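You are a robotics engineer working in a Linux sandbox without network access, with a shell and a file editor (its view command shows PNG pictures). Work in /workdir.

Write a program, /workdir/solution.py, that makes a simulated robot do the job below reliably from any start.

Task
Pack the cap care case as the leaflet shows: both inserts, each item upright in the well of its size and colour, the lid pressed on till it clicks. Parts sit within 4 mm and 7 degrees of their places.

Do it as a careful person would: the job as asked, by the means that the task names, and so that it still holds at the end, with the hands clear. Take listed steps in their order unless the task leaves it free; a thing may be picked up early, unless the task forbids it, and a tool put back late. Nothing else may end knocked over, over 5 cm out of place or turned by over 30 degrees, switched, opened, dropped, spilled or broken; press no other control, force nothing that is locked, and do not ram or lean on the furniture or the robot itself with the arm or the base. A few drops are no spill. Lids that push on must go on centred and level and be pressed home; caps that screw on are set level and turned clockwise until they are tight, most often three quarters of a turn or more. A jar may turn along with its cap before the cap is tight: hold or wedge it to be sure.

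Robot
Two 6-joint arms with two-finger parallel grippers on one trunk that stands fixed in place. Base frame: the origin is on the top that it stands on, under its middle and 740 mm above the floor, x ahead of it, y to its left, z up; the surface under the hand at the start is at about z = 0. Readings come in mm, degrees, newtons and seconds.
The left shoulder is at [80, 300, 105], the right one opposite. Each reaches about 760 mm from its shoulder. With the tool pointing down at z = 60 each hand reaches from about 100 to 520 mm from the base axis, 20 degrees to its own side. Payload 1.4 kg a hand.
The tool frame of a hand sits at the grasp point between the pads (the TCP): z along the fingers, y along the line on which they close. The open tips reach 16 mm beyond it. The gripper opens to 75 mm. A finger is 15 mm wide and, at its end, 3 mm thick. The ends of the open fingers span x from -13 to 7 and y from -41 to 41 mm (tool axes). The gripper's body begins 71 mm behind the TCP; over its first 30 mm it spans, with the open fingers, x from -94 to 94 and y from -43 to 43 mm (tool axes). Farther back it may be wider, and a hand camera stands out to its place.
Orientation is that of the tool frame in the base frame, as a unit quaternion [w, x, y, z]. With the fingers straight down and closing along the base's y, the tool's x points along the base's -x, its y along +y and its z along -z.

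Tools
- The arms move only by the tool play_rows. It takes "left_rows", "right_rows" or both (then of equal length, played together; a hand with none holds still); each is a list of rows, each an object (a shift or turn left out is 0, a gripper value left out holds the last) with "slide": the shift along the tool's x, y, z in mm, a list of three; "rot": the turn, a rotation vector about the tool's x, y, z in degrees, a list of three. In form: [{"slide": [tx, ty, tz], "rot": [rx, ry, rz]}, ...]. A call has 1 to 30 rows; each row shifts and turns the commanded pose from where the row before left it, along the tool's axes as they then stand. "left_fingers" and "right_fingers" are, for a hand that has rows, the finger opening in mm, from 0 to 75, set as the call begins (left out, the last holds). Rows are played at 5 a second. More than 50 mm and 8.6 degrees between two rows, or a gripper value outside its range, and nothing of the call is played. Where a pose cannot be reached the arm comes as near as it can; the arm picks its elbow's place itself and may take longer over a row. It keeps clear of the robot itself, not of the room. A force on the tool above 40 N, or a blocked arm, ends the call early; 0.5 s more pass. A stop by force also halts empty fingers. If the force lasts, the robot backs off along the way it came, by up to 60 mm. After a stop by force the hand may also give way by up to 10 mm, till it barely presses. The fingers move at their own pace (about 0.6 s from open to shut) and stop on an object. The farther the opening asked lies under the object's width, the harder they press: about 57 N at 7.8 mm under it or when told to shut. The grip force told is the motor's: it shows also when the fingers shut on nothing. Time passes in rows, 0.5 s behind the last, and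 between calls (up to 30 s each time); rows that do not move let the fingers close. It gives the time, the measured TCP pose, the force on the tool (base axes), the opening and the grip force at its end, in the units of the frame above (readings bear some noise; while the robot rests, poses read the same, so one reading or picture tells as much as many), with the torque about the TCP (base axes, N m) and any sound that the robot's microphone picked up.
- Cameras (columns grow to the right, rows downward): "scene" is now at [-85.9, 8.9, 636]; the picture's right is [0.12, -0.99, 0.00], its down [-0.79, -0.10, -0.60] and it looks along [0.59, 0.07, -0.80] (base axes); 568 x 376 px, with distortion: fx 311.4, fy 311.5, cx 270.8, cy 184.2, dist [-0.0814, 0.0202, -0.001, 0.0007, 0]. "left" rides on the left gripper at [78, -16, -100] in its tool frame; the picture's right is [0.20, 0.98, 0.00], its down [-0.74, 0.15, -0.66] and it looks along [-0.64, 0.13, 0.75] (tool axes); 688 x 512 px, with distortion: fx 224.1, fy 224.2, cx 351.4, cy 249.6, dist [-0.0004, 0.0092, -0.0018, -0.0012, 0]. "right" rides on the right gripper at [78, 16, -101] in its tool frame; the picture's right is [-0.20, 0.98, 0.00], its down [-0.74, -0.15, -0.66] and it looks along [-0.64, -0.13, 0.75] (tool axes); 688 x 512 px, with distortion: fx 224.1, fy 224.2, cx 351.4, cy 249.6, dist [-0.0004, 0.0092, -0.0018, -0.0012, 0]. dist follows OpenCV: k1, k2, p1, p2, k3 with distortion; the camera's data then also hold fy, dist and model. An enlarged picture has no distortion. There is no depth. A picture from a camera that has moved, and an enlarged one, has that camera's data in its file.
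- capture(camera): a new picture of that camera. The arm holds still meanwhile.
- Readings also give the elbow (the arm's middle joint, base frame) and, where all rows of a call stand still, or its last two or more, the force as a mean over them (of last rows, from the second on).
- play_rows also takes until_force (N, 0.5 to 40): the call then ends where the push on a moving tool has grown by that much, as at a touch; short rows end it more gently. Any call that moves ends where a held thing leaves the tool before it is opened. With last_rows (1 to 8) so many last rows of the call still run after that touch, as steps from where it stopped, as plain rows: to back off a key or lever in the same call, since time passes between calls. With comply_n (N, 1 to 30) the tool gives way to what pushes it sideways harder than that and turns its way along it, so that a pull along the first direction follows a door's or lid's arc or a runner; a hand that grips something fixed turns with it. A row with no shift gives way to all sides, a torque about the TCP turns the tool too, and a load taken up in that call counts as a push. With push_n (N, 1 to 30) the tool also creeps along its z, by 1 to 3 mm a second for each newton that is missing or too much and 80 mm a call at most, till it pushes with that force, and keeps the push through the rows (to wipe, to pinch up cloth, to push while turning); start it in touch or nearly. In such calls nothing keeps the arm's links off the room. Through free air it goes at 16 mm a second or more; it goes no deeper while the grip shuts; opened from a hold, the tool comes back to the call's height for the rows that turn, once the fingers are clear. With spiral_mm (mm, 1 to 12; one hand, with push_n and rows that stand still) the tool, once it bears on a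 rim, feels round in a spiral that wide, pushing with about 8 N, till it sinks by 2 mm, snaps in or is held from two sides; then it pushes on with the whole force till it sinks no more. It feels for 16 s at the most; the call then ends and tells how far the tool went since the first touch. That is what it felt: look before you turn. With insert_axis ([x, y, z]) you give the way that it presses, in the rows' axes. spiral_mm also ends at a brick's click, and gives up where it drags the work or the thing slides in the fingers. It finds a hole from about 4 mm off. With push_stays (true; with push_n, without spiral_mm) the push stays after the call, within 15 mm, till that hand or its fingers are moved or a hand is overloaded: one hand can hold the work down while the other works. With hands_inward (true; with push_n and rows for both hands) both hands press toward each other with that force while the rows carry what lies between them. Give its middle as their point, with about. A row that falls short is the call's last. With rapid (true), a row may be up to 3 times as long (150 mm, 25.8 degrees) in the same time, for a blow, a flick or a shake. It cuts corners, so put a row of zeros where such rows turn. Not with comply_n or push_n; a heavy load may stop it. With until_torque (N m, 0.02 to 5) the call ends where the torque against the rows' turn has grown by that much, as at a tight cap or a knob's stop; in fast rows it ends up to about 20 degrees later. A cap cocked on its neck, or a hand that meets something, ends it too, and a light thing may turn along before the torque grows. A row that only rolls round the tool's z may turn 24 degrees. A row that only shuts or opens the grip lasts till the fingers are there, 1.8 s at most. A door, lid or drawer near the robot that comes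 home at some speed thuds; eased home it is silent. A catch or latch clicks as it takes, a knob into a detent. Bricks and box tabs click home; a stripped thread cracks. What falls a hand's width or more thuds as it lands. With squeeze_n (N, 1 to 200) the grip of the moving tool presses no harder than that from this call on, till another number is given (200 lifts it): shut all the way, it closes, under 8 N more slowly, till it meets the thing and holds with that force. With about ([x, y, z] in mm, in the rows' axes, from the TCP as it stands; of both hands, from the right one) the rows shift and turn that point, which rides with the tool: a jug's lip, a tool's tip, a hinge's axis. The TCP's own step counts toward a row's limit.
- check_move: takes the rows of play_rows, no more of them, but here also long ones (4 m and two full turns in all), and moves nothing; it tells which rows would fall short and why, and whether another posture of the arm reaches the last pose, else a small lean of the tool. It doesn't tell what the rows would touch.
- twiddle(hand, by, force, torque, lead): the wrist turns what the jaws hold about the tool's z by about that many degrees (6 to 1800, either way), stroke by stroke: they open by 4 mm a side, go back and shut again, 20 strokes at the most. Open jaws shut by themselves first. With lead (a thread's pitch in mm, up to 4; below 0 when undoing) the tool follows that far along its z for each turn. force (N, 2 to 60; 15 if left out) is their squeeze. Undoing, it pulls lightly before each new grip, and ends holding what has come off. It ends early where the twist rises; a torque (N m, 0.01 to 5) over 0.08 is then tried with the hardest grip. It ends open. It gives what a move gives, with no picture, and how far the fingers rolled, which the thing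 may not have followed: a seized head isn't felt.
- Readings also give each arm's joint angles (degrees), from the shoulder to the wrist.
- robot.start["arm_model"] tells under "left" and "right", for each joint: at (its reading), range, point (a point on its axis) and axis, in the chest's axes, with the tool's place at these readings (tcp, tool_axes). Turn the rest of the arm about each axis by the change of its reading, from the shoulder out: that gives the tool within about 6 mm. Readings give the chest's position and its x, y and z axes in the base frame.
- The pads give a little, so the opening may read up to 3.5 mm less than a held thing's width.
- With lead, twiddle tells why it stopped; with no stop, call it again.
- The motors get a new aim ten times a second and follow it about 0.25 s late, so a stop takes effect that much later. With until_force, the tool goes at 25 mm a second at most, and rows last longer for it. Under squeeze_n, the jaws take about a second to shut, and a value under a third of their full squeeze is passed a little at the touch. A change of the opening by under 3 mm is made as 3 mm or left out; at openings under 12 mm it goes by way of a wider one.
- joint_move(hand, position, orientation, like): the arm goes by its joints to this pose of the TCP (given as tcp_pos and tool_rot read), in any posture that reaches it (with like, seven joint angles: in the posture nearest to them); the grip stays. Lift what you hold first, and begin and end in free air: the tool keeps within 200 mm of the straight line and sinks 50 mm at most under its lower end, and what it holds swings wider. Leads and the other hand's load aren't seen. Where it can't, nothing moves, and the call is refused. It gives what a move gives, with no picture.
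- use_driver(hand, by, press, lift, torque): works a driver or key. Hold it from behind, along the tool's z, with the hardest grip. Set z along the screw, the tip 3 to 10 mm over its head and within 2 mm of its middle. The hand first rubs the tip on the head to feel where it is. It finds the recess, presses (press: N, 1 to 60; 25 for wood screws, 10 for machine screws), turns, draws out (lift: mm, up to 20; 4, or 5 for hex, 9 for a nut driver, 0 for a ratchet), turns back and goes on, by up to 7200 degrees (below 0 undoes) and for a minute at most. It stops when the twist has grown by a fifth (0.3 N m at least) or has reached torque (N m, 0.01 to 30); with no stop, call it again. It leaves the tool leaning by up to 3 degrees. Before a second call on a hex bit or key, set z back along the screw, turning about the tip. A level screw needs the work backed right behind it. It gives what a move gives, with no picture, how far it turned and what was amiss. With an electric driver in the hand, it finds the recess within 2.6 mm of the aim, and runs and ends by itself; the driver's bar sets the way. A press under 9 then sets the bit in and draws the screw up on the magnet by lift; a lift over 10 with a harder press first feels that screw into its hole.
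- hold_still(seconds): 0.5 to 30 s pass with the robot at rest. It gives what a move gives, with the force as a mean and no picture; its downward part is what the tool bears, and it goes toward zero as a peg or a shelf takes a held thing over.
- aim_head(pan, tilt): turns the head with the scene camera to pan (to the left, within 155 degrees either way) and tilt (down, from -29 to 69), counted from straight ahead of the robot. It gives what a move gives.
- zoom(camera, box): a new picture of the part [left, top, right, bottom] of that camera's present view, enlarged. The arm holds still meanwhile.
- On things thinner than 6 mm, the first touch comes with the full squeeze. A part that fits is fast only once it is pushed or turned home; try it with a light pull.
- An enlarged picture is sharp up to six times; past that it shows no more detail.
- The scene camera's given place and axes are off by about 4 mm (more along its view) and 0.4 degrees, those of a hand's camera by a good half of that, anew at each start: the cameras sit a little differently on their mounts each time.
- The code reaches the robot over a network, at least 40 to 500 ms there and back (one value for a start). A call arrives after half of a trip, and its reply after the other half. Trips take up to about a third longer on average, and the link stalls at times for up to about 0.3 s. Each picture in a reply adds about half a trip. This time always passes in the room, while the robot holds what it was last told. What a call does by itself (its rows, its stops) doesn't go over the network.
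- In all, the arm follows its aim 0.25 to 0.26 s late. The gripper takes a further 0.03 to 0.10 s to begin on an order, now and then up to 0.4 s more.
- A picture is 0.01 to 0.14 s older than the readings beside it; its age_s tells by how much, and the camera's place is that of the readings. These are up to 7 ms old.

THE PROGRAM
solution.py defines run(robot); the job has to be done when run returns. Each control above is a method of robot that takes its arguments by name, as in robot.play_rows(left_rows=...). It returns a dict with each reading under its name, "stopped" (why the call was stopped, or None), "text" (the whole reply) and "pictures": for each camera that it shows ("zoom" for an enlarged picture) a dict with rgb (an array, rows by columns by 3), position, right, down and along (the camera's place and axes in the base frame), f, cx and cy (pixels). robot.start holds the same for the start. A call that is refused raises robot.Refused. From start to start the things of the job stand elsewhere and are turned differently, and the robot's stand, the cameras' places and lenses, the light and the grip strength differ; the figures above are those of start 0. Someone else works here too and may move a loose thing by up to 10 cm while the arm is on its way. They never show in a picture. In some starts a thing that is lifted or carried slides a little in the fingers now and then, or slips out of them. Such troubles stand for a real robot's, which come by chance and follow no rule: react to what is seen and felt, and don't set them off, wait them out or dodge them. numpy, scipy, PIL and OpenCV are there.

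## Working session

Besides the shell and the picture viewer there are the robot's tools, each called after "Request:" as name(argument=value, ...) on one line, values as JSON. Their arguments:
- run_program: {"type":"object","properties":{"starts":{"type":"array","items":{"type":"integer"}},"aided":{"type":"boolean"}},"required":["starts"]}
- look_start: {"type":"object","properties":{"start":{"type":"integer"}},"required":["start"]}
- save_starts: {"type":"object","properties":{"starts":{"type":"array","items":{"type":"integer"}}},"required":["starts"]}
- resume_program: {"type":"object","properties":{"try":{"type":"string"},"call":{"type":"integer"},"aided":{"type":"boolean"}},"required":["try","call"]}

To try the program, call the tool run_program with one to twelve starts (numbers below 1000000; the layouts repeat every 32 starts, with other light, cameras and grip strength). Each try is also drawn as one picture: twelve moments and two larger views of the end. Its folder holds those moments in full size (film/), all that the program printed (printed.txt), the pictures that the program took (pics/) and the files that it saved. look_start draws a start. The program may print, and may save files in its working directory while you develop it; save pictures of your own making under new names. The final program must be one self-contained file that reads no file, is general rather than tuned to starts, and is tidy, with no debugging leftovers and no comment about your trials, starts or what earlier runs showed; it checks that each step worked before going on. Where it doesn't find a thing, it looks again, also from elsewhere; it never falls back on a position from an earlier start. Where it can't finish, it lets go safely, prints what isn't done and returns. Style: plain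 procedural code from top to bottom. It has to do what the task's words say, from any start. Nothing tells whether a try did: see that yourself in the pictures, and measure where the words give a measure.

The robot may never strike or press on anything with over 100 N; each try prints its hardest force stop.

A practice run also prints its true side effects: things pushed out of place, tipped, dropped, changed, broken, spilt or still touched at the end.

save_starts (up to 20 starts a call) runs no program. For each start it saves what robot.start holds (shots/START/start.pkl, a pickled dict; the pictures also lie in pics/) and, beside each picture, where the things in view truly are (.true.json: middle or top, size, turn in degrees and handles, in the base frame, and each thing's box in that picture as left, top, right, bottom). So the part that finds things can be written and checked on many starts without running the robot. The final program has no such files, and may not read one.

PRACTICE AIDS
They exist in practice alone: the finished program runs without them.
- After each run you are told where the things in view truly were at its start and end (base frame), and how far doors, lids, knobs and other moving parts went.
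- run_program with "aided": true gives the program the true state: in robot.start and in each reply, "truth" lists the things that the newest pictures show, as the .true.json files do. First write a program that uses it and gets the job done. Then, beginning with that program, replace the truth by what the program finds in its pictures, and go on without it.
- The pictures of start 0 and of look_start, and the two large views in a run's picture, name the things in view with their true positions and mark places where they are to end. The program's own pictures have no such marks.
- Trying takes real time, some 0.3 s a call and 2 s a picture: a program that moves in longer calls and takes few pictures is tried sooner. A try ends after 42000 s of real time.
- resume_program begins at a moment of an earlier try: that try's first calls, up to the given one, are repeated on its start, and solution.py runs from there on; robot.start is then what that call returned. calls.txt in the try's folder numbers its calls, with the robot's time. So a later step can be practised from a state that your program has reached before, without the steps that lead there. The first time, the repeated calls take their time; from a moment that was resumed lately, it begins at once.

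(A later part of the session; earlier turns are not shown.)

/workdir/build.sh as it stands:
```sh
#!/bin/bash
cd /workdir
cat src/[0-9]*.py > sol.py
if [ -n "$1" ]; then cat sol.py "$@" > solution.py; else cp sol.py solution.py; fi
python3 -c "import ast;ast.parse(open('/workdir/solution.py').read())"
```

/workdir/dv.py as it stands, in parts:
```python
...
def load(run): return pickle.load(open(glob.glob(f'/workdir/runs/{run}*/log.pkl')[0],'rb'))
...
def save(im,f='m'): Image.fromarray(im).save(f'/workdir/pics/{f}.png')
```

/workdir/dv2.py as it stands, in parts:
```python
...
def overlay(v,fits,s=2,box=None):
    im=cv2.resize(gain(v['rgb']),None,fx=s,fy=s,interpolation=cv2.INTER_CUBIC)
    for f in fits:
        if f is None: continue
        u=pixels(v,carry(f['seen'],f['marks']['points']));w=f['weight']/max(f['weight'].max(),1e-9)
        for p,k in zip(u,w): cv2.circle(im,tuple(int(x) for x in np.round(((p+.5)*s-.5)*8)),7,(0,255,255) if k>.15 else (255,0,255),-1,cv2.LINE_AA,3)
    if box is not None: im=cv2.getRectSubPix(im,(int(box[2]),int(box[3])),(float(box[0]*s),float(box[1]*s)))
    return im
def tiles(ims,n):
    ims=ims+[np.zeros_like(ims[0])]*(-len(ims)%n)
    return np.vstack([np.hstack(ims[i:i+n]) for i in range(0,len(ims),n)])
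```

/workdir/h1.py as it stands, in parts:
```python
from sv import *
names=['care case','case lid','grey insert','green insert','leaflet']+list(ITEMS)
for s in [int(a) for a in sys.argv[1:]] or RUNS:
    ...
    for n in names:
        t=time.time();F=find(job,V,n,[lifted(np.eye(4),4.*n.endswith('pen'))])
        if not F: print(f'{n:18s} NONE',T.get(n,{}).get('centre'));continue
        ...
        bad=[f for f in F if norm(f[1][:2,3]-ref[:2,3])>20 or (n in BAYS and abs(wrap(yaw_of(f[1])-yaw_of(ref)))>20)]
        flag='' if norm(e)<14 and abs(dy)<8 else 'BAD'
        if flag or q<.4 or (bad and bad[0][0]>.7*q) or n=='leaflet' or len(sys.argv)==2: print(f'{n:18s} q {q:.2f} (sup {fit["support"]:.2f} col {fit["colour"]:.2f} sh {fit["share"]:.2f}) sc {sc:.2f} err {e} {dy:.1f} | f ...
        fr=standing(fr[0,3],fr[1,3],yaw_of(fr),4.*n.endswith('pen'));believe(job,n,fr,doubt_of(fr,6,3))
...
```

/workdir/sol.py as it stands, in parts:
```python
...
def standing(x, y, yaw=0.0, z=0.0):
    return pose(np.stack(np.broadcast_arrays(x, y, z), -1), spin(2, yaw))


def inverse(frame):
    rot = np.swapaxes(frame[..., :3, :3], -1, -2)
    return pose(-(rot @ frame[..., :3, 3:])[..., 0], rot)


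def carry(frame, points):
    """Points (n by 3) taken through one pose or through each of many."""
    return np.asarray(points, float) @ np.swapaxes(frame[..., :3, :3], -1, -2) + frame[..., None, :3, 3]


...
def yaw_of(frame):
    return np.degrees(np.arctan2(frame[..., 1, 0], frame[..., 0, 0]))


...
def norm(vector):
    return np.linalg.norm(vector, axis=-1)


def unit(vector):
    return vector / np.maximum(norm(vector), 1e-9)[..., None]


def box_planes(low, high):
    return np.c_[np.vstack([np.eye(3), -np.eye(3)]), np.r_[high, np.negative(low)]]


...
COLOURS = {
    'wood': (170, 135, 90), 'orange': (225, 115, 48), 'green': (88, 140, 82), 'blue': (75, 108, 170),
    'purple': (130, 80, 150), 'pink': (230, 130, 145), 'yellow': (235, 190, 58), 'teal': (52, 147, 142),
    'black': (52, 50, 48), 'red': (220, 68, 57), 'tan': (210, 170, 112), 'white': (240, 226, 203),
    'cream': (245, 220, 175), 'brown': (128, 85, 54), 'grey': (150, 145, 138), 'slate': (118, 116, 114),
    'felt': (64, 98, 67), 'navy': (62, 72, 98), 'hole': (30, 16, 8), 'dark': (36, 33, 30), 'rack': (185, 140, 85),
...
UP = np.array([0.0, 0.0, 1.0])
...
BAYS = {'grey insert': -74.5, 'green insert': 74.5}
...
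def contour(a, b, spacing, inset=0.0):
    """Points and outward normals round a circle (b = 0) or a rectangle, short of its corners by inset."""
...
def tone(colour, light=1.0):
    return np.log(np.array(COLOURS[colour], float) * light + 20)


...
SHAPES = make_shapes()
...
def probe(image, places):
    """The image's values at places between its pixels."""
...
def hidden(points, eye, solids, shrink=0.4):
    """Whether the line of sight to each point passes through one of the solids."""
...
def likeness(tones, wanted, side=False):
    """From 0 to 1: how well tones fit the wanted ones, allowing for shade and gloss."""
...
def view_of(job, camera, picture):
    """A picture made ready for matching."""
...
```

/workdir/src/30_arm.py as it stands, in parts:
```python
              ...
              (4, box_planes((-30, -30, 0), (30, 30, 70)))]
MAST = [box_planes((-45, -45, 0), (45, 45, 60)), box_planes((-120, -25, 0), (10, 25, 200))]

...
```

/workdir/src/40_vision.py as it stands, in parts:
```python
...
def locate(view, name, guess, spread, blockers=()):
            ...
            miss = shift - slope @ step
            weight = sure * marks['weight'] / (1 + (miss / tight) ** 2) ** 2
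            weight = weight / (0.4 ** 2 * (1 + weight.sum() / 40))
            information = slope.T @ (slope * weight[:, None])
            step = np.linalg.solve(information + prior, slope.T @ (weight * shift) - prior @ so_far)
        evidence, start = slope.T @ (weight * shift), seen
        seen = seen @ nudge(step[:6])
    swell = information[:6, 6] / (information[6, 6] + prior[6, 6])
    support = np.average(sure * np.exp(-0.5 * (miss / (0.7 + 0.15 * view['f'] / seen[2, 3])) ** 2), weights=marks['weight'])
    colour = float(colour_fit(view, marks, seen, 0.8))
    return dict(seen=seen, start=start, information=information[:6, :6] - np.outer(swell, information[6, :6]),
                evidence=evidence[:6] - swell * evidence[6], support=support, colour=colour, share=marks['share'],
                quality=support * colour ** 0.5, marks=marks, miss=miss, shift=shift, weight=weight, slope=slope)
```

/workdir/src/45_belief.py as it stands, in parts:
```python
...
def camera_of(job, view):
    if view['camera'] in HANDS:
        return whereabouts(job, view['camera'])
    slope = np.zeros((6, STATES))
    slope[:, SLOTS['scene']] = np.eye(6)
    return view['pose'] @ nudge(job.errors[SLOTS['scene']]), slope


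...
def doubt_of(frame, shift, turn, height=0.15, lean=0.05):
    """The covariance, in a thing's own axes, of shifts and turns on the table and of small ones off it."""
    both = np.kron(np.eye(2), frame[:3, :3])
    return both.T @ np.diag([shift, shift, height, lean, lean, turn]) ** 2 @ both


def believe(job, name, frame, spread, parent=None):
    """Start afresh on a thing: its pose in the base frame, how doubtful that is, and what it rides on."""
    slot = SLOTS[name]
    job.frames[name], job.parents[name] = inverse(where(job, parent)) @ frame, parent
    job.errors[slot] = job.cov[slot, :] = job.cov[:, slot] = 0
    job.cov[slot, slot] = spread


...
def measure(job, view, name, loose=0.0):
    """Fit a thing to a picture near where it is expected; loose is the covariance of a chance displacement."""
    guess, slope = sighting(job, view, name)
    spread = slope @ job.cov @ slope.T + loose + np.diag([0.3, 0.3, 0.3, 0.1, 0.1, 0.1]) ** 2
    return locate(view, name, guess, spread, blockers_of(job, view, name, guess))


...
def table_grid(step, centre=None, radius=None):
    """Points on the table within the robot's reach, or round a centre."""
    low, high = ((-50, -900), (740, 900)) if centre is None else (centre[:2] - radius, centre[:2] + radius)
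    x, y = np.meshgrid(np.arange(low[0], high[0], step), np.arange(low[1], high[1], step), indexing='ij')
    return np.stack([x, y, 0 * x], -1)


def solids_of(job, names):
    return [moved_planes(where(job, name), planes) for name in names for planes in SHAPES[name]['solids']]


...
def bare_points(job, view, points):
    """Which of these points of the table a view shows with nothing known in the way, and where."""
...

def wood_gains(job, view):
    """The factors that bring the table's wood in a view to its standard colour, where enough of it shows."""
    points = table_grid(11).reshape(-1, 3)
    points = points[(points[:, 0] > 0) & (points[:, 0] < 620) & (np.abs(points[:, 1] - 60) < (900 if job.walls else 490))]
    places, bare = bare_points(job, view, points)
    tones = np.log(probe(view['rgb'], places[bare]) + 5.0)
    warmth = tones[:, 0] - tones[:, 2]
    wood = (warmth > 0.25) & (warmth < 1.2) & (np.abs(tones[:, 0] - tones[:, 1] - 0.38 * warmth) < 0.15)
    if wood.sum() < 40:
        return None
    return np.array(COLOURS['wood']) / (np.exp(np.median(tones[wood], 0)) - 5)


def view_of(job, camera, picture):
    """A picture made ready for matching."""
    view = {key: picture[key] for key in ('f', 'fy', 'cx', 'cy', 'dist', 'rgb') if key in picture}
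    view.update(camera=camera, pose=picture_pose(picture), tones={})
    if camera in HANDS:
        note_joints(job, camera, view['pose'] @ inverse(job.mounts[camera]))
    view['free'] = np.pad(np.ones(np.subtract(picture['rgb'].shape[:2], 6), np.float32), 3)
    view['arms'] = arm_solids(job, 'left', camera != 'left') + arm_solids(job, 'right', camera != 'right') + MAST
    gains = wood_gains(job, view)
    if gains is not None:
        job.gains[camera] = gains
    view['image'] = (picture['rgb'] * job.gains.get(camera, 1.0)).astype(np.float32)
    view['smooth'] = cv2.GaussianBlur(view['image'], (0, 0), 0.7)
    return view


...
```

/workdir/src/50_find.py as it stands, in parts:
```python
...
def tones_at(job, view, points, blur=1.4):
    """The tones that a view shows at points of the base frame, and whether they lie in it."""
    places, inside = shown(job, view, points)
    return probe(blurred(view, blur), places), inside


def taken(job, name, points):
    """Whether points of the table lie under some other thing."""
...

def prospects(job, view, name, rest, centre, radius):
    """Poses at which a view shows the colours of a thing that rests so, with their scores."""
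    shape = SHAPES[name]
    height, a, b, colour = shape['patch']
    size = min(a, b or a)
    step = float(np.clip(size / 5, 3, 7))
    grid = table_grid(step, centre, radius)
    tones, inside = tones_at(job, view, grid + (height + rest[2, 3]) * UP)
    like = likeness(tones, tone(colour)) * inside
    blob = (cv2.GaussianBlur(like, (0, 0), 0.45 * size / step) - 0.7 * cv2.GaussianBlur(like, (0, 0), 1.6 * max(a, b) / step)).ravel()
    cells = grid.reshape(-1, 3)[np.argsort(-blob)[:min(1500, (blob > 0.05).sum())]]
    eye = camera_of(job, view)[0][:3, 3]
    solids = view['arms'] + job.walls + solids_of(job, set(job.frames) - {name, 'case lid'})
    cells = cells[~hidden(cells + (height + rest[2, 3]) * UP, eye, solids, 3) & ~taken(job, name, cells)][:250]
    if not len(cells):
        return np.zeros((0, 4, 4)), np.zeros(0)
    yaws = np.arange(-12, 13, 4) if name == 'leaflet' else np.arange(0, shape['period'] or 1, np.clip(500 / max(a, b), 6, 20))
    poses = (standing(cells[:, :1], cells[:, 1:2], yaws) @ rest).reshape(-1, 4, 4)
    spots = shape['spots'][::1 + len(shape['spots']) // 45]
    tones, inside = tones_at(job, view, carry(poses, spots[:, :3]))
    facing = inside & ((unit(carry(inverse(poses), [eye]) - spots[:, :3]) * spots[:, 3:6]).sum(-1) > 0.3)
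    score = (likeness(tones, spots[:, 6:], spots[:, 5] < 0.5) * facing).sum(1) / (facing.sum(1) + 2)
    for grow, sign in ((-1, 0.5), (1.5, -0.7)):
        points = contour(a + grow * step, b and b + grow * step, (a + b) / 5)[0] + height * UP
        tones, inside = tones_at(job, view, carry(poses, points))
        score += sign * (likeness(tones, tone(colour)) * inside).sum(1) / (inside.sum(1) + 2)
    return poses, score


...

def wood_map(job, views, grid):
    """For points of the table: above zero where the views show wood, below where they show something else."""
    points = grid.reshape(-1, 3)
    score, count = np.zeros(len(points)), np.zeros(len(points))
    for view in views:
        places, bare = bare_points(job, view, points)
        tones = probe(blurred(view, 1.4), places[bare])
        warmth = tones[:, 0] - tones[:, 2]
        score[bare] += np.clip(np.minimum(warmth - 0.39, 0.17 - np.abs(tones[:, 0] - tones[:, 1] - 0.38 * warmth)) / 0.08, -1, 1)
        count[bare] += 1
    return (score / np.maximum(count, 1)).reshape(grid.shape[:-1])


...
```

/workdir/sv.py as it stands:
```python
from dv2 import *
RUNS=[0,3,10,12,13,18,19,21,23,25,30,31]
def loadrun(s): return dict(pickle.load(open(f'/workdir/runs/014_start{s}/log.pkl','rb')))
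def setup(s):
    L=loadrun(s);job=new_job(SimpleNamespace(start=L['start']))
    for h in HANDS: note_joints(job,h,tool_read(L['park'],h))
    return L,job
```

View /workdir/pics/m.png

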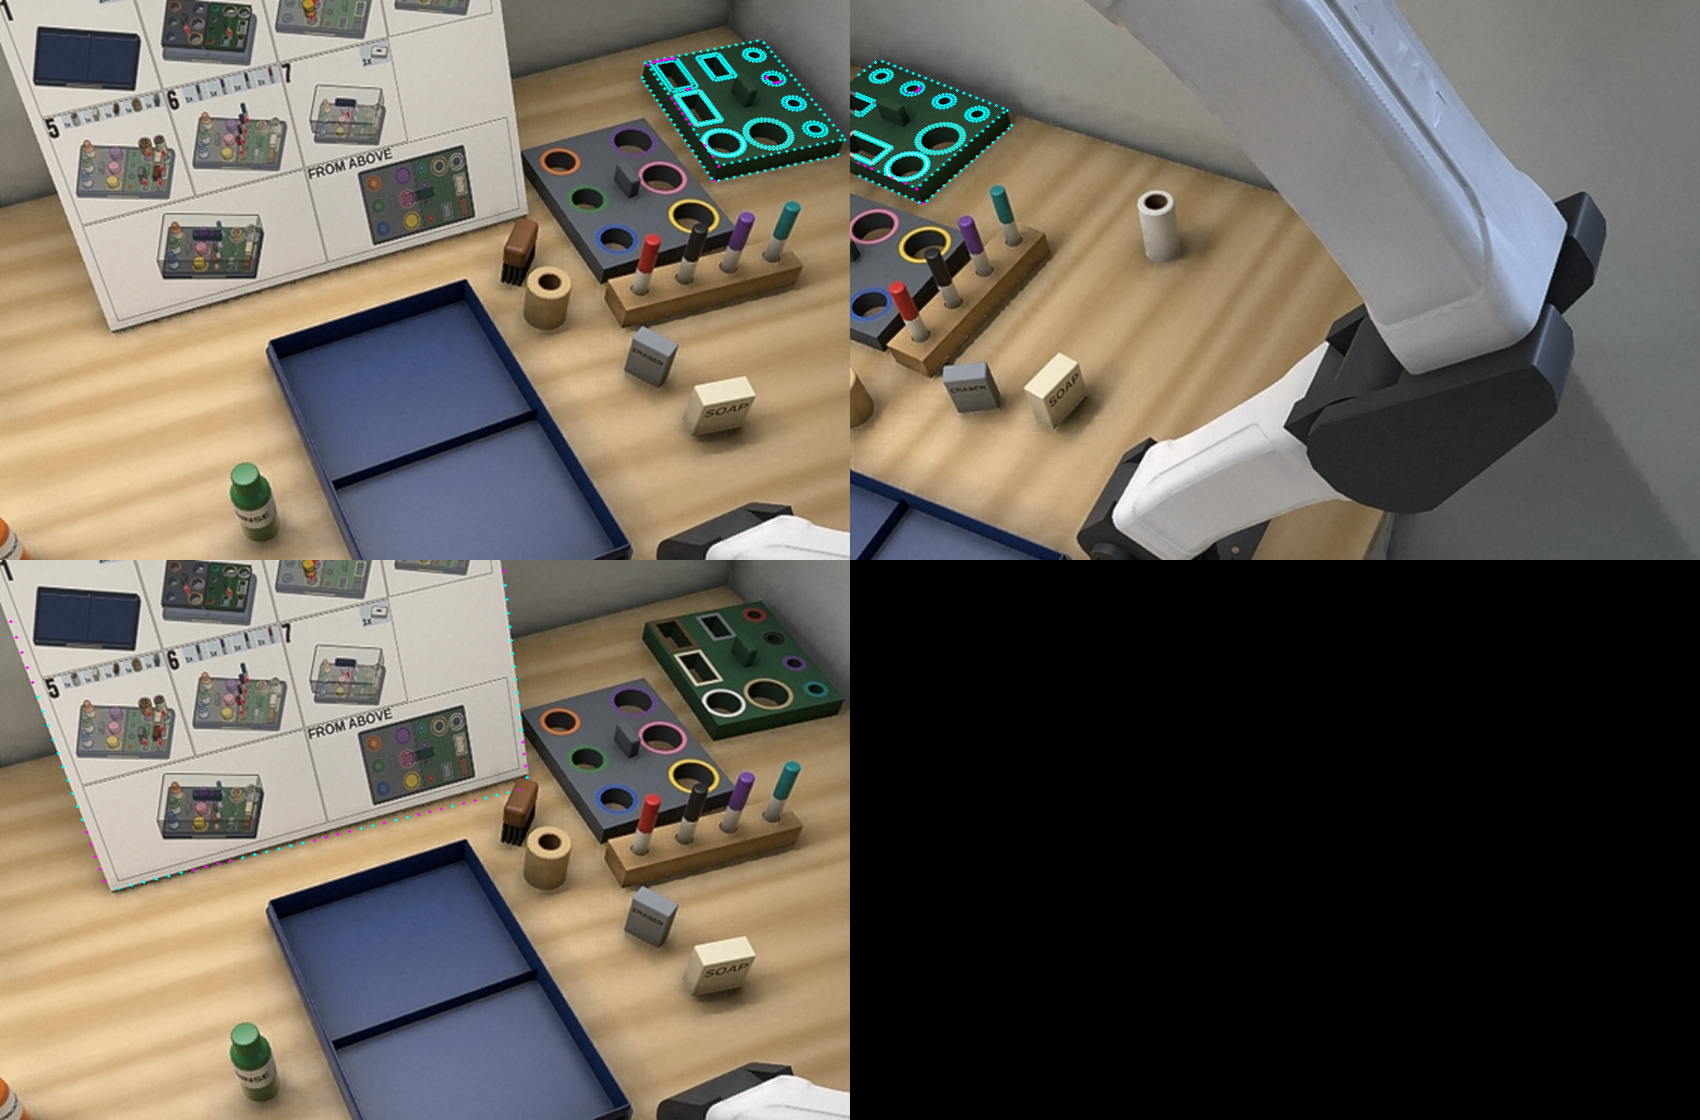

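```bash
cd /workdir && python3 - <<'EOF'
s=open('/workdir/src/45_belief.py').read()
a=s.index("def wood_gains");b=s.index("def view_of")
s=s[:a]+'''def wood_gains(job, view):
    """The factors, pixel by pixel, that bring the table's wood to its standard colour; the last ones where none shows."""
    points = table_grid(11).reshape(-1, 3)
    points = points[(points[:, 0] > 0) & (np.abs(points[:, 1]) < 830)]
    places, bare = bare_points(job, view, points)
    tones = np.log(probe(view['rgb'], places[bare]) + 5.0)
    warmth = tones[:, 0] - tones[:, 2]
    wood = (warmth > 0.25) & (warmth < 1.2) & (np.abs(tones[:, 0] - tones[:, 1] - 0.38 * warmth) < 0.15)
    if wood.sum() < 40:
        return job.gains.get(view['camera'], 1.0)
    wood &= np.abs(warmth - np.percentile(warmth[wood], 70)) < 0.15
    usual = np.median(tones[wood], 0)
    job.gains[view['camera']] = np.array(COLOURS['wood']) / (np.exp(usual) - 5)
    rows, columns = view['rgb'].shape[:2]
    cells = np.stack(np.meshgrid(np.linspace(0, columns, 16), np.linspace(0, rows, 12)), -1)
    reach = 55 * view['f'] / norm(points[bare][wood] - view['pose'][:3, 3])
    weights = np.exp(-0.5 * (norm(cells[:, :, None] - places[bare][wood]) / reach) ** 2)
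    shade = weights @ np.clip((tones[wood] - usual).mean(1), -0.7, 0.4) / (weights.sum(-1) + 1)
    return job.gains[view['camera']] * cv2.resize(np.exp(-0.8 * shade), (columns, rows))[..., None]


'''+s[b:]
s=s.replace("""    gains = wood_gains(job, view)
    if gains is not None:
        job.gains[camera] = gains
    view['image'] = (picture['rgb'] * job.gains.get(camera, 1.0)).astype(np.float32)
""","""    view['image'] = (picture['rgb'] * wood_gains(job, view)).astype(np.float32)
""").replace("+ MAST","+ STAND")
open('/workdir/src/45_belief.py','w').write(s)
s=open('/workdir/src/30_arm.py').read()
s=s.replace("MAST = [box_planes((-45, -45, 0), (45, 45, 60)), box_planes((-120, -25, 0), (10, 25, 200))]",
"STAND = [box_planes((-45, -45, 0), (45, 45, 60)), box_planes((-120, -25, 0), (10, 25, 200)),\n         box_planes((22, 198, -5), (98, 402, 8)), box_planes((22, -402, -5), (98, -198, 8))]")
open('/workdir/src/30_arm.py','w').write(s)
s=open('/workdir/src/50_find.py').read()
a=s.index("def prospects");b=s.index("def wood_map")
s=s[:a]+'''def colour_score(job, view, name, poses, step):
    """How well a view shows a thing's colours at each of these poses, and other colours round its top."""
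    shape = SHAPES[name]
    height, a, b, colour = shape['patch']
    spots = shape['spots'][::1 + len(shape['spots']) // 45]
    tones, inside = tones_at(job, view, carry(poses, spots[:, :3]))
    eye = carry(inverse(poses), [camera_of(job, view)[0][:3, 3]])
    facing = inside & ((unit(eye - spots[:, :3]) * spots[:, 3:6]).sum(-1) > 0.3)
    score = (likeness(tones, spots[:, 6:], spots[:, 5] < 0.5) * facing).sum(1) / (facing.sum(1) + 2)
    for grow, sign in ((-1, 0.5), (1.5, -0.7)):
        points = contour(a + grow * step, b and b + grow * step, (a + b) / 5)[0] + height * UP
        tones, inside = tones_at(job, view, carry(poses, points))
        score += sign * (likeness(tones, tone(colour)) * inside).sum(1) / (inside.sum(1) + 2)
    return score


def prospects(job, view, name, rest, centre, radius):
    """The likeliest poses, with their scores, of a thing that rests so: one for each blob of its colour."""
    shape = SHAPES[name]
    height, a, b, colour = shape['patch']
    size, level = min(a, b or a), (height + rest[2, 3]) * UP
    step = float(np.clip(size / 5, 3, 7))
    grid = table_grid(step, centre, radius)
    tones, inside = tones_at(job, view, grid + level)
    like = likeness(tones, tone(colour)) * inside
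    blob = cv2.GaussianBlur(like, (0, 0), 0.45 * size / step) - 0.7 * cv2.GaussianBlur(like, (0, 0), 1.6 * max(a, b) / step)
    cells = grid.reshape(-1, 3)[np.argsort(-blob.ravel())[:min(4000, (blob > 0.05).sum())]]
    solids = view['arms'] + job.walls + solids_of(job, set(job.frames) - {name, 'case lid'})
    cells = cells[~hidden(cells + level, camera_of(job, view)[0][:3, 3], solids, 3) & ~taken(job, name, cells)]
    yaws = np.arange(-12, 13, 4) if name == 'leaflet' else np.arange(0, shape['period'] or 1, np.clip(500 / max(a, b), 6, 20))
    found = []
    while len(cells) and len(found) < 4:
        distance = norm(cells - cells[0])
        near = cells[distance < 5.5 * step]
        poses = (standing(near[:, :1], near[:, 1:2], yaws) @ rest).reshape(-1, 4, 4)
        score = colour_score(job, view, name, poses, step)
        found.append((score.max(), poses[np.argmax(score)], view, rest))
        cells = cells[distance >= max(5.5 * step, size)]
    return found


def find(job, views, name, rests=(np.eye(4),), centre=None, radius=None):
    """The sightings of a thing in some views, best first, as (quality, pose in the base frame, view)."""
    shape, found = SHAPES[name], []
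    options = [option for view in views for rest in rests for option in prospects(job, view, name, rest, centre, radius)]
    for score, frame, view, rest in sorted(options, key=lambda option: -option[0])[:8]:
        for turn in (0, 180) if name in BAYS else (0,):
            guess = frame @ standing(0, 0, turn)
            believe(job, name, guess, doubt_of(guess, 2 + shape['extent'] / 25, 4 if shape['extent'] > 60 else 10 * bool(shape['period'])))
            fit = measure(job, view, name)
            if fit:
                seen = camera_of(job, view)[0] @ fit['seen'] @ inverse(rest)
                found.append((fit['quality'] * min(1, 0.4 + fit['share']), standing(*seen[:2, 3], yaw_of(seen)) @ rest, view, score, fit))
            del job.frames[name]
        if found and max(sight[0] for sight in found) > 0.7:
            break
    return sorted(found, key=lambda sight: -sight[0])


'''+s[b:]
open('/workdir/src/50_find.py','w').write(s)
EOF
./build.sh; sed -i "s/F=find(job,V,n,\[lifted(np.eye(4),4.\*n.endswith('pen'))\])/c=np.mean([where(job,p)[:3,3] for p in job.frames if p.endswith('pen')],0) if 'black' in n else None;F=find(job,V,n,[lifted(np.eye(4),4.*n.endswith('pen'))],c,100)/; s/+list(ITEMS)/+[n for n in ITEMS if 'black' not in n]+['black fabric pen']/; s/q<.4 or/q<.6 or/; s/ or n=='leaflet' or len/ or len/; s/norm(e)<14/norm(e)<20/" h1.py;  (python3 h1.py 0 3 10 12 13 18 > /tmp/a.txt & python3 h1.py 19 21 23 25 30 31 > /tmp/b.txt; wait; cat /tmp/a.txt /tmp/b.txt )
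```

```text
== start 0
black fabric pen   q 0.57 (sup 0.72 col 0.62 sh 1.00) sc 0.74 err [1.18 3.08] -0.0 | false q 0.27 t 0.3  
time 13.5
== start 3
teal fabric pen    q 0.65 (sup 0.74 col 0.77 sh 1.00) sc 0.97 err [-7.41 -2.44] 0.0 | false q 0.63 t 0.5  
black fabric pen   q 0.59 (sup 0.69 col 0.72 sh 1.00) sc 0.74 err [-5.91 -2.69] -0.0 | false q 0.37 t 0.3  
time 13.7
== start 10
wash bottle        q 0.56 (sup 0.78 col 0.51 sh 1.00) sc 0.61 err [1.61 2.84] 0.0 | false q 0.20 t 0.7  
black fabric pen   q 0.58 (sup 0.76 col 0.60 sh 1.00) sc 0.75 err [-0.06  4.01] -0.0 | false q 0.21 t 0.3  
time 13.0
== start 12
care case          q 0.68 (sup 0.86 col 0.63 sh 0.96) sc 0.60 err [-2.85  3.23] -0.1 | false q 0.56 t 1.0  
lint refill        q 0.39 (sup 0.61 col 0.40 sh 0.83) sc 0.77 err [0. 0.] 0.0 | false q 0.25 t 0.7  
sweatband tape     q 0.28 (sup 0.41 col 0.48 sh 1.00) sc 0.58 err [248.45 -53.49] -0.0 | false q 0.28 t 0.8 BAD [ 385.45 -499.49   -0.27]
teal fabric pen    q 0.66 (sup 0.74 col 0.80 sh 1.00) sc 0.93 err [-0.74  6.15] 0.0 | false q 0.64 t 0.6  
time 13.5
== start 13
wash bottle        q 0.60 (sup 0.74 col 0.65 sh 1.00) sc 0.69 err [ 7.22 -1.54] 0.0 | false q 0.25 t 0.7  
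time 13.4
== start 18
paste jar          q 0.45 (sup 0.92 col 0.95 sh 0.10) sc 0.32 err [1.11 0.81] -0.0 | false q 0.23 t 0.6  
black fabric pen   q 0.59 (sup 0.73 col 0.66 sh 1.00) sc 0.77 err [-5.74  0.18] 0.0 | false q 0.39 t 0.3  
time 12.8
== start 19
time 14.1
== start 21
felt brush         q 0.42 (sup 0.60 col 0.49 sh 1.00) sc 0.60 err [ 289.07 -119.35] -35.8 | false q 0.42 t 0.9 BAD [ 326.07 -596.35   65.25]
teal fabric pen    q 0.61 (sup 0.72 col 0.72 sh 1.00) sc 0.82 err [1.93 2.26] -0.0 | false q 0.58 t 0.5  
purple fabric pen  q 0.40 (sup 0.50 col 0.64 sh 0.86) sc 0.59 err [117.98 545.59] -0.0 | false q 0.40 t 0.6 BAD [457.98 -70.41   0.51]
black fabric pen   q 0.36 (sup 0.46 col 0.62 sh 1.00) sc 0.73 err [89.9  86.17] 0.0 | false q 0.36 t 0.3 BAD [ 420.9  -485.83    0.11]
time 12.0
== start 23
care case          q 0.53 (sup 0.74 col 0.51 sh 0.79) sc 0.60 err [8.43 8.14] 0.1 | false q 0.53 t 0.9  
time 13.7
== start 25
lint refill        q 0.57 (sup 0.94 col 0.94 sh 0.22) sc 0.98 err [0. 0.] 0.0 | false q 0.46 t 0.6  
suede eraser       q 0.29 (sup 0.52 col 0.90 sh 0.18) sc 0.78 err [-188.96 1064.56] 56.9 | false q 0.29 t 0.9 BAD [ 40.04 349.56  43.9 ]
time 12.2
== start 30
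stain soap         q 0.68 (sup 0.71 col 0.91 sh 1.00) sc 1.06 err [1.05 3.42] 0.7 | false q 0.55 t 1.0  
black fabric pen   q 0.65 (sup 0.80 col 0.65 sh 1.00) sc 0.77 err [-0.16  1.9 ] -0.0 | false q 0.51 t 0.3  
time 14.7
== start 31
time 13.6
```

```bash
cd /workdir && sed -i 's/while len(cells) and len(found) < 4:/while len(cells) and len(found) < (3 if name in BAYS else 10):/' src/50_find.py && ./build.sh && sed -i "s/| false q {bad\[0\]\[0\] if bad else 0:.2f}/| false q {bad[0][0] if bad else 0:.2f} at {bad[0][1][:2,3]-ref[:2,3] if bad else 0}/" h1.py && (python3 h1.py 3 12 30 > /tmp/a.txt & python3 h1.py 21 23 > /tmp/b.txt; wait; cat /tmp/a.txt /tmp/b.txt ); cat > h6.py <<'EOF'
from sv import *
L,job=setup(23);V=[view_of(job,'scene',r['pictures']['zoom']) for k,r in L.items() if k.startswith('tile')];T=L['truth']
F=find(job,V,'care case');ims=[]
for f in F[:4]: print(f[0],f[1][:2,3],yaw_of(f[1]),f[3]);ims.append(overlay(f[2],[f[4]],1.2)[:450,:680])
print(T['care case'])
save(tiles(ims,2))
EOF
python3 h6.py
```

```text
== start 3
teal fabric pen    q 0.65 (sup 0.74 col 0.77 sh 1.00) sc 0.97 err [-7.41 -2.44] 0.0 | false q 0.63 at [-19.48   8.45] t 0.5  
black fabric pen   q 0.59 (sup 0.69 col 0.72 sh 1.00) sc 0.74 err [-5.91 -2.69] -0.0 | false q 0.36 at [15.47 26.71] t 0.3  
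time 15.5
== start 12
care case          q 0.68 (sup 0.86 col 0.63 sh 0.96) sc 0.60 err [-2.85  3.23] -0.1 | false q 0.56 at [-17.82  13.99] t 0.8  
teal fabric pen    q 0.66 (sup 0.74 col 0.80 sh 1.00) sc 0.93 err [-0.74  6.15] 0.0 | false q 0.64 at [-14.57  22.28] t 0.6  
time 14.5
== start 30
black fabric pen   q 0.65 (sup 0.80 col 0.65 sh 1.00) sc 0.77 err [-0.16  1.9 ] -0.0 | false q 0.51 at [24.85 -4.58] t 0.3  
time 14.2
== start 21
felt brush         q 0.50 (sup 0.71 col 0.50 sh 0.88) sc 0.62 err [194.74   3.54] -87.5 | false q 0.50 at [194.74   3.54] t 1.2 BAD [ 231.74 -473.46   13.49]
black fabric pen   q 0.56 (sup 0.73 col 0.58 sh 1.00) sc 0.77 err [0.74 8.53] -0.0 | false q 0.34 at [72.82 35.5 ] t 0.3  
time 14.3
== start 23
care case          q 0.49 (sup 0.65 col 0.76 sh 0.46) sc 0.66 err [66.21 64.61] -89.8 | false q 0.49 at [66.21 64.61] t 0.9 BAD [333.21  87.61  98.19]
wash bottle        q 0.26 (sup 0.49 col 0.27 sh 1.00) sc 0.19 err [  30.64 -441.36] -0.0 | false q 0.26 at [  30.64 -441.36] t 0.7 BAD [ 397.64 -221.36   -0.52]
black fabric pen   q 0.63 (sup 0.76 col 0.69 sh 1.00) sc 0.78 err [12.27  0.14] 0.0 | false q 0.47 at [ 22.36 -51.25] t 0.3  
time 14.6
0.48733155265817557 [333.21  87.61] 98.19328793811985 0.66143293585276
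0.47578156376386055 [411.23  52.65] 7.9252202689628435 0.720369626298533
0.4327524607247546 [323.78  87.37] 97.38949042452997 0.7066397406546111
0.37298614814742154 [265.11  31.01] -176.7800240679621 0.7587876012331807
{'name': 'care case', 'centre': [267.0, 23.0, 16.0], 'size': [308.0, 198.0, 32.0], 'yaw': 8.0, 'tilt': 0, 'foot_top_z': [0.0, 32.0]}
```

View /workdir/pics/m.png

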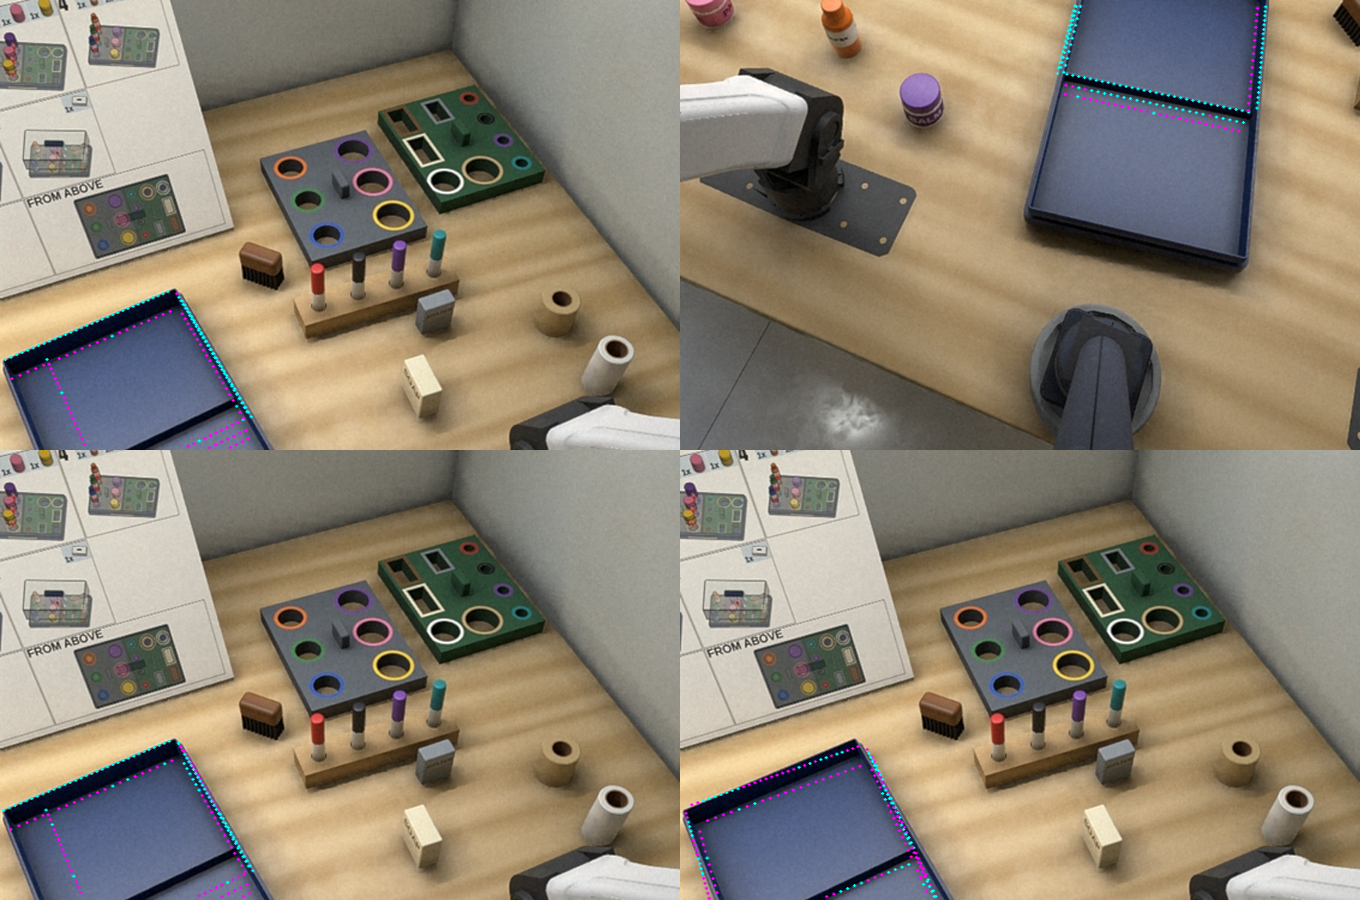

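```bash
cd /workdir && python3 - <<'EOF'
s=open('/workdir/src/40_vision.py').read()
s=s.replace("""    support = np.average(sure * np.exp(-0.5 * (miss / (0.7 + 0.15 * view['f'] / seen[2, 3])) ** 2), weights=marks['weight'])
""","""    met = sure * np.exp(-0.5 * (miss / (0.7 + 0.15 * view['f'] / seen[2, 3])) ** 2)
    spans = [np.linalg.det(marks['normals'].T @ (marks['normals'] * (marks['weight'] * part)[:, None])) for part in (met, 1)]
    support = np.sqrt(max(spans[0], 0) / (spans[1] + 1))
""")
open('/workdir/src/40_vision.py','w').write(s)
EOF
./build.sh; (python3 h1.py 3 12 30 0 10 13 > /tmp/a.txt & python3 h1.py 21 18 19 25 31 > /tmp/b.txt; wait; cat /tmp/a.txt /tmp/b.txt ); python3 - <<'EOF'
import pickle
L=dict(pickle.load(open('/workdir/runs/014_start0/log.pkl','rb')))
r=L['park'];print({k:v for k,v in r.items() if k not in ('truth','pictures')})
EOF
```

```text
== start 3
teal fabric pen    q 0.68 (sup 0.77 col 0.77 sh 1.00) sc 0.97 err [-7.41 -2.44] 0.0 | false q 0.66 at [-19.48   8.45] t 0.6  
time 15.5
== start 12
care case          q 0.68 (sup 0.86 col 0.63 sh 0.96) sc 0.60 err [-2.85  3.23] -0.1 | false q 0.53 at [-17.82  13.99] t 1.1  
teal fabric pen    q 0.68 (sup 0.76 col 0.80 sh 1.00) sc 0.93 err [-0.74  6.15] 0.0 | false q 0.64 at [-14.57  22.28] t 0.5  
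time 13.1
== start 30
time 12.4
== start 0
black fabric pen   q 0.57 (sup 0.72 col 0.62 sh 1.00) sc 0.73 err [1.66 2.94] -0.0 | false q 0.37 at [ 31.26 -48.92] t 0.3  
time 12.3
== start 10
wash bottle        q 0.57 (sup 0.79 col 0.51 sh 1.00) sc 0.61 err [1.61 2.84] 0.0 | false q 0.21 at [ 334.23 -171.87] t 0.6  
black fabric pen   q 0.57 (sup 0.73 col 0.60 sh 1.00) sc 0.75 err [-0.06  4.01] -0.0 | false q 0.40 at [ 18.72 -76.95] t 0.3  
time 11.8
== start 13
time 13.0
== start 21
felt brush         q 0.44 (sup 0.62 col 0.50 sh 0.88) sc 0.62 err [194.74   3.54] -87.5 | false q 0.44 at [194.74   3.54] t 1.2 BAD [ 231.74 -473.46   13.49]
black fabric pen   q 0.54 (sup 0.71 col 0.58 sh 1.00) sc 0.75 err [1.25 7.83] -0.0 | false q 0.36 at [73.27 35.14] t 0.3  
time 14.9
== start 18
care case          q 0.72 (sup 0.88 col 0.68 sh 0.81) sc 0.73 err [-5.14 -3.33] 0.2 | false q 0.54 at [-68.91 -52.2 ] t 0.9  
paste jar          q 0.44 (sup 0.90 col 0.95 sh 0.10) sc 0.32 err [1.11 0.81] -0.0 | false q 0.22 at [  49.39 -710.4 ] t 0.5  
black fabric pen   q 0.60 (sup 0.73 col 0.66 sh 1.00) sc 0.77 err [-5.74  0.18] 0.0 | false q 0.40 at [-20.91  45.75] t 0.3  
time 12.3
== start 19
time 11.9
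== start 25
lint refill        q 0.57 (sup 0.93 col 0.94 sh 0.22) sc 0.98 err [0. 0.] 0.0 | false q 0.48 at [333.92  38.1 ] t 0.6  
suede eraser       q 0.36 (sup 0.66 col 0.90 sh 0.18) sc 0.78 err [-188.96 1064.56] 56.9 | false q 0.36 at [-188.96 1064.56] t 0.8 BAD [ 40.04 349.56  43.9 ]
time 12.3
== start 31
care case          q 0.60 (sup 0.89 col 0.76 sh 0.37) sc 0.64 err [-4.02 -3.11] -0.1 | false q 0.35 at [-4.99 73.97] t 0.9  
time 11.7
{'stopped': None, 'text': "time_s: 8.8\nleft_tcp_pos: [297.6, 300.1, 596.5]\nleft_tool_rot: [0.842, 0.001, 0.54, -0.001]\nleft_ft_force: [0.3, -0.2, -0.1]\nleft_moment: [-0.02, -0.02, -0.05]\nleft_opening: 74.9\nleft_finger_force: 0.1\nleft_joint angles: [-0.6, -34.9, 0.0, 80.1, 20.2, 89.3, 0.2]\nleft_elbow: [-71.1, 299.0, 321.9]\nright_tcp_pos: [296.1, -301.1, 598.0]\nright_tool_rot: [0.843, -0.002, 0.538, -0.007]\nright_ft_force: [0.0, -0.6, 0.9]\nright_moment: [-0.03, 0.04, -0.02]\nright_opening: 74.9\nright_finger_force: 0.1\nright_joint angles: [0.1, -35.0, 0.0, 80.1, 20.0, 90.3, -0.8]\nright_elbow: [-71.0, -300.0, 321.0]\nright joints allow a turn about the tool's z of: [100.0, -100.0]\nchest position: [0.1, -0.0, 105.1]\nchest axes: [[1.0, 0.0, 0.0], [0.0, 1.0, 0.0], [0.0, 0.0, 1.0]]\nhead pan, tilt: [6.8, 53.2]", 'time_s': 8.8, 'left_tcp_pos': [297.6, 300.1, 596.5], 'left_tool_rot': [0.842, 0.001, 0.54, -0.001], 'left_ft_force': [0.3, -0.2, -0.1], 'left_moment': [-0.02, -0.02, -0.05], 'left_opening': 74.9, 'left_finger_force': 0.1, 'left_joint angles': [-0.6, -34.9, 0.0, 80.1, 20.2, 89.3, 0.2], 'left_elbow': [-71.1, 299.0, 321.9], 'right_tcp_pos': [296.1, -301.1, 598.0], 'right_tool_rot': [0.843, -0.002, 0.538, -0.007], 'right_ft_force': [0.0, -0.6, 0.9], 'right_moment': [-0.03, 0.04, -0.02], 'right_opening': 74.9, 'right_finger_force':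 0.1, 'right_joint angles': [0.1, -35.0, 0.0, 80.1, 20.0, 90.3, -0.8], 'right_elbow': [-71.0, -300.0, 321.0], "right joints allow a turn about the tool's z of": [100.0, -100.0], 'chest position': [0.1, -0.0, 105.1], 'chest axes': [[1.0, 0.0, 0.0], [0.0, 1.0, 0.0], [0.0, 0.0, 1.0]], 'head pan, tilt': [6.8, 53.2]}
```

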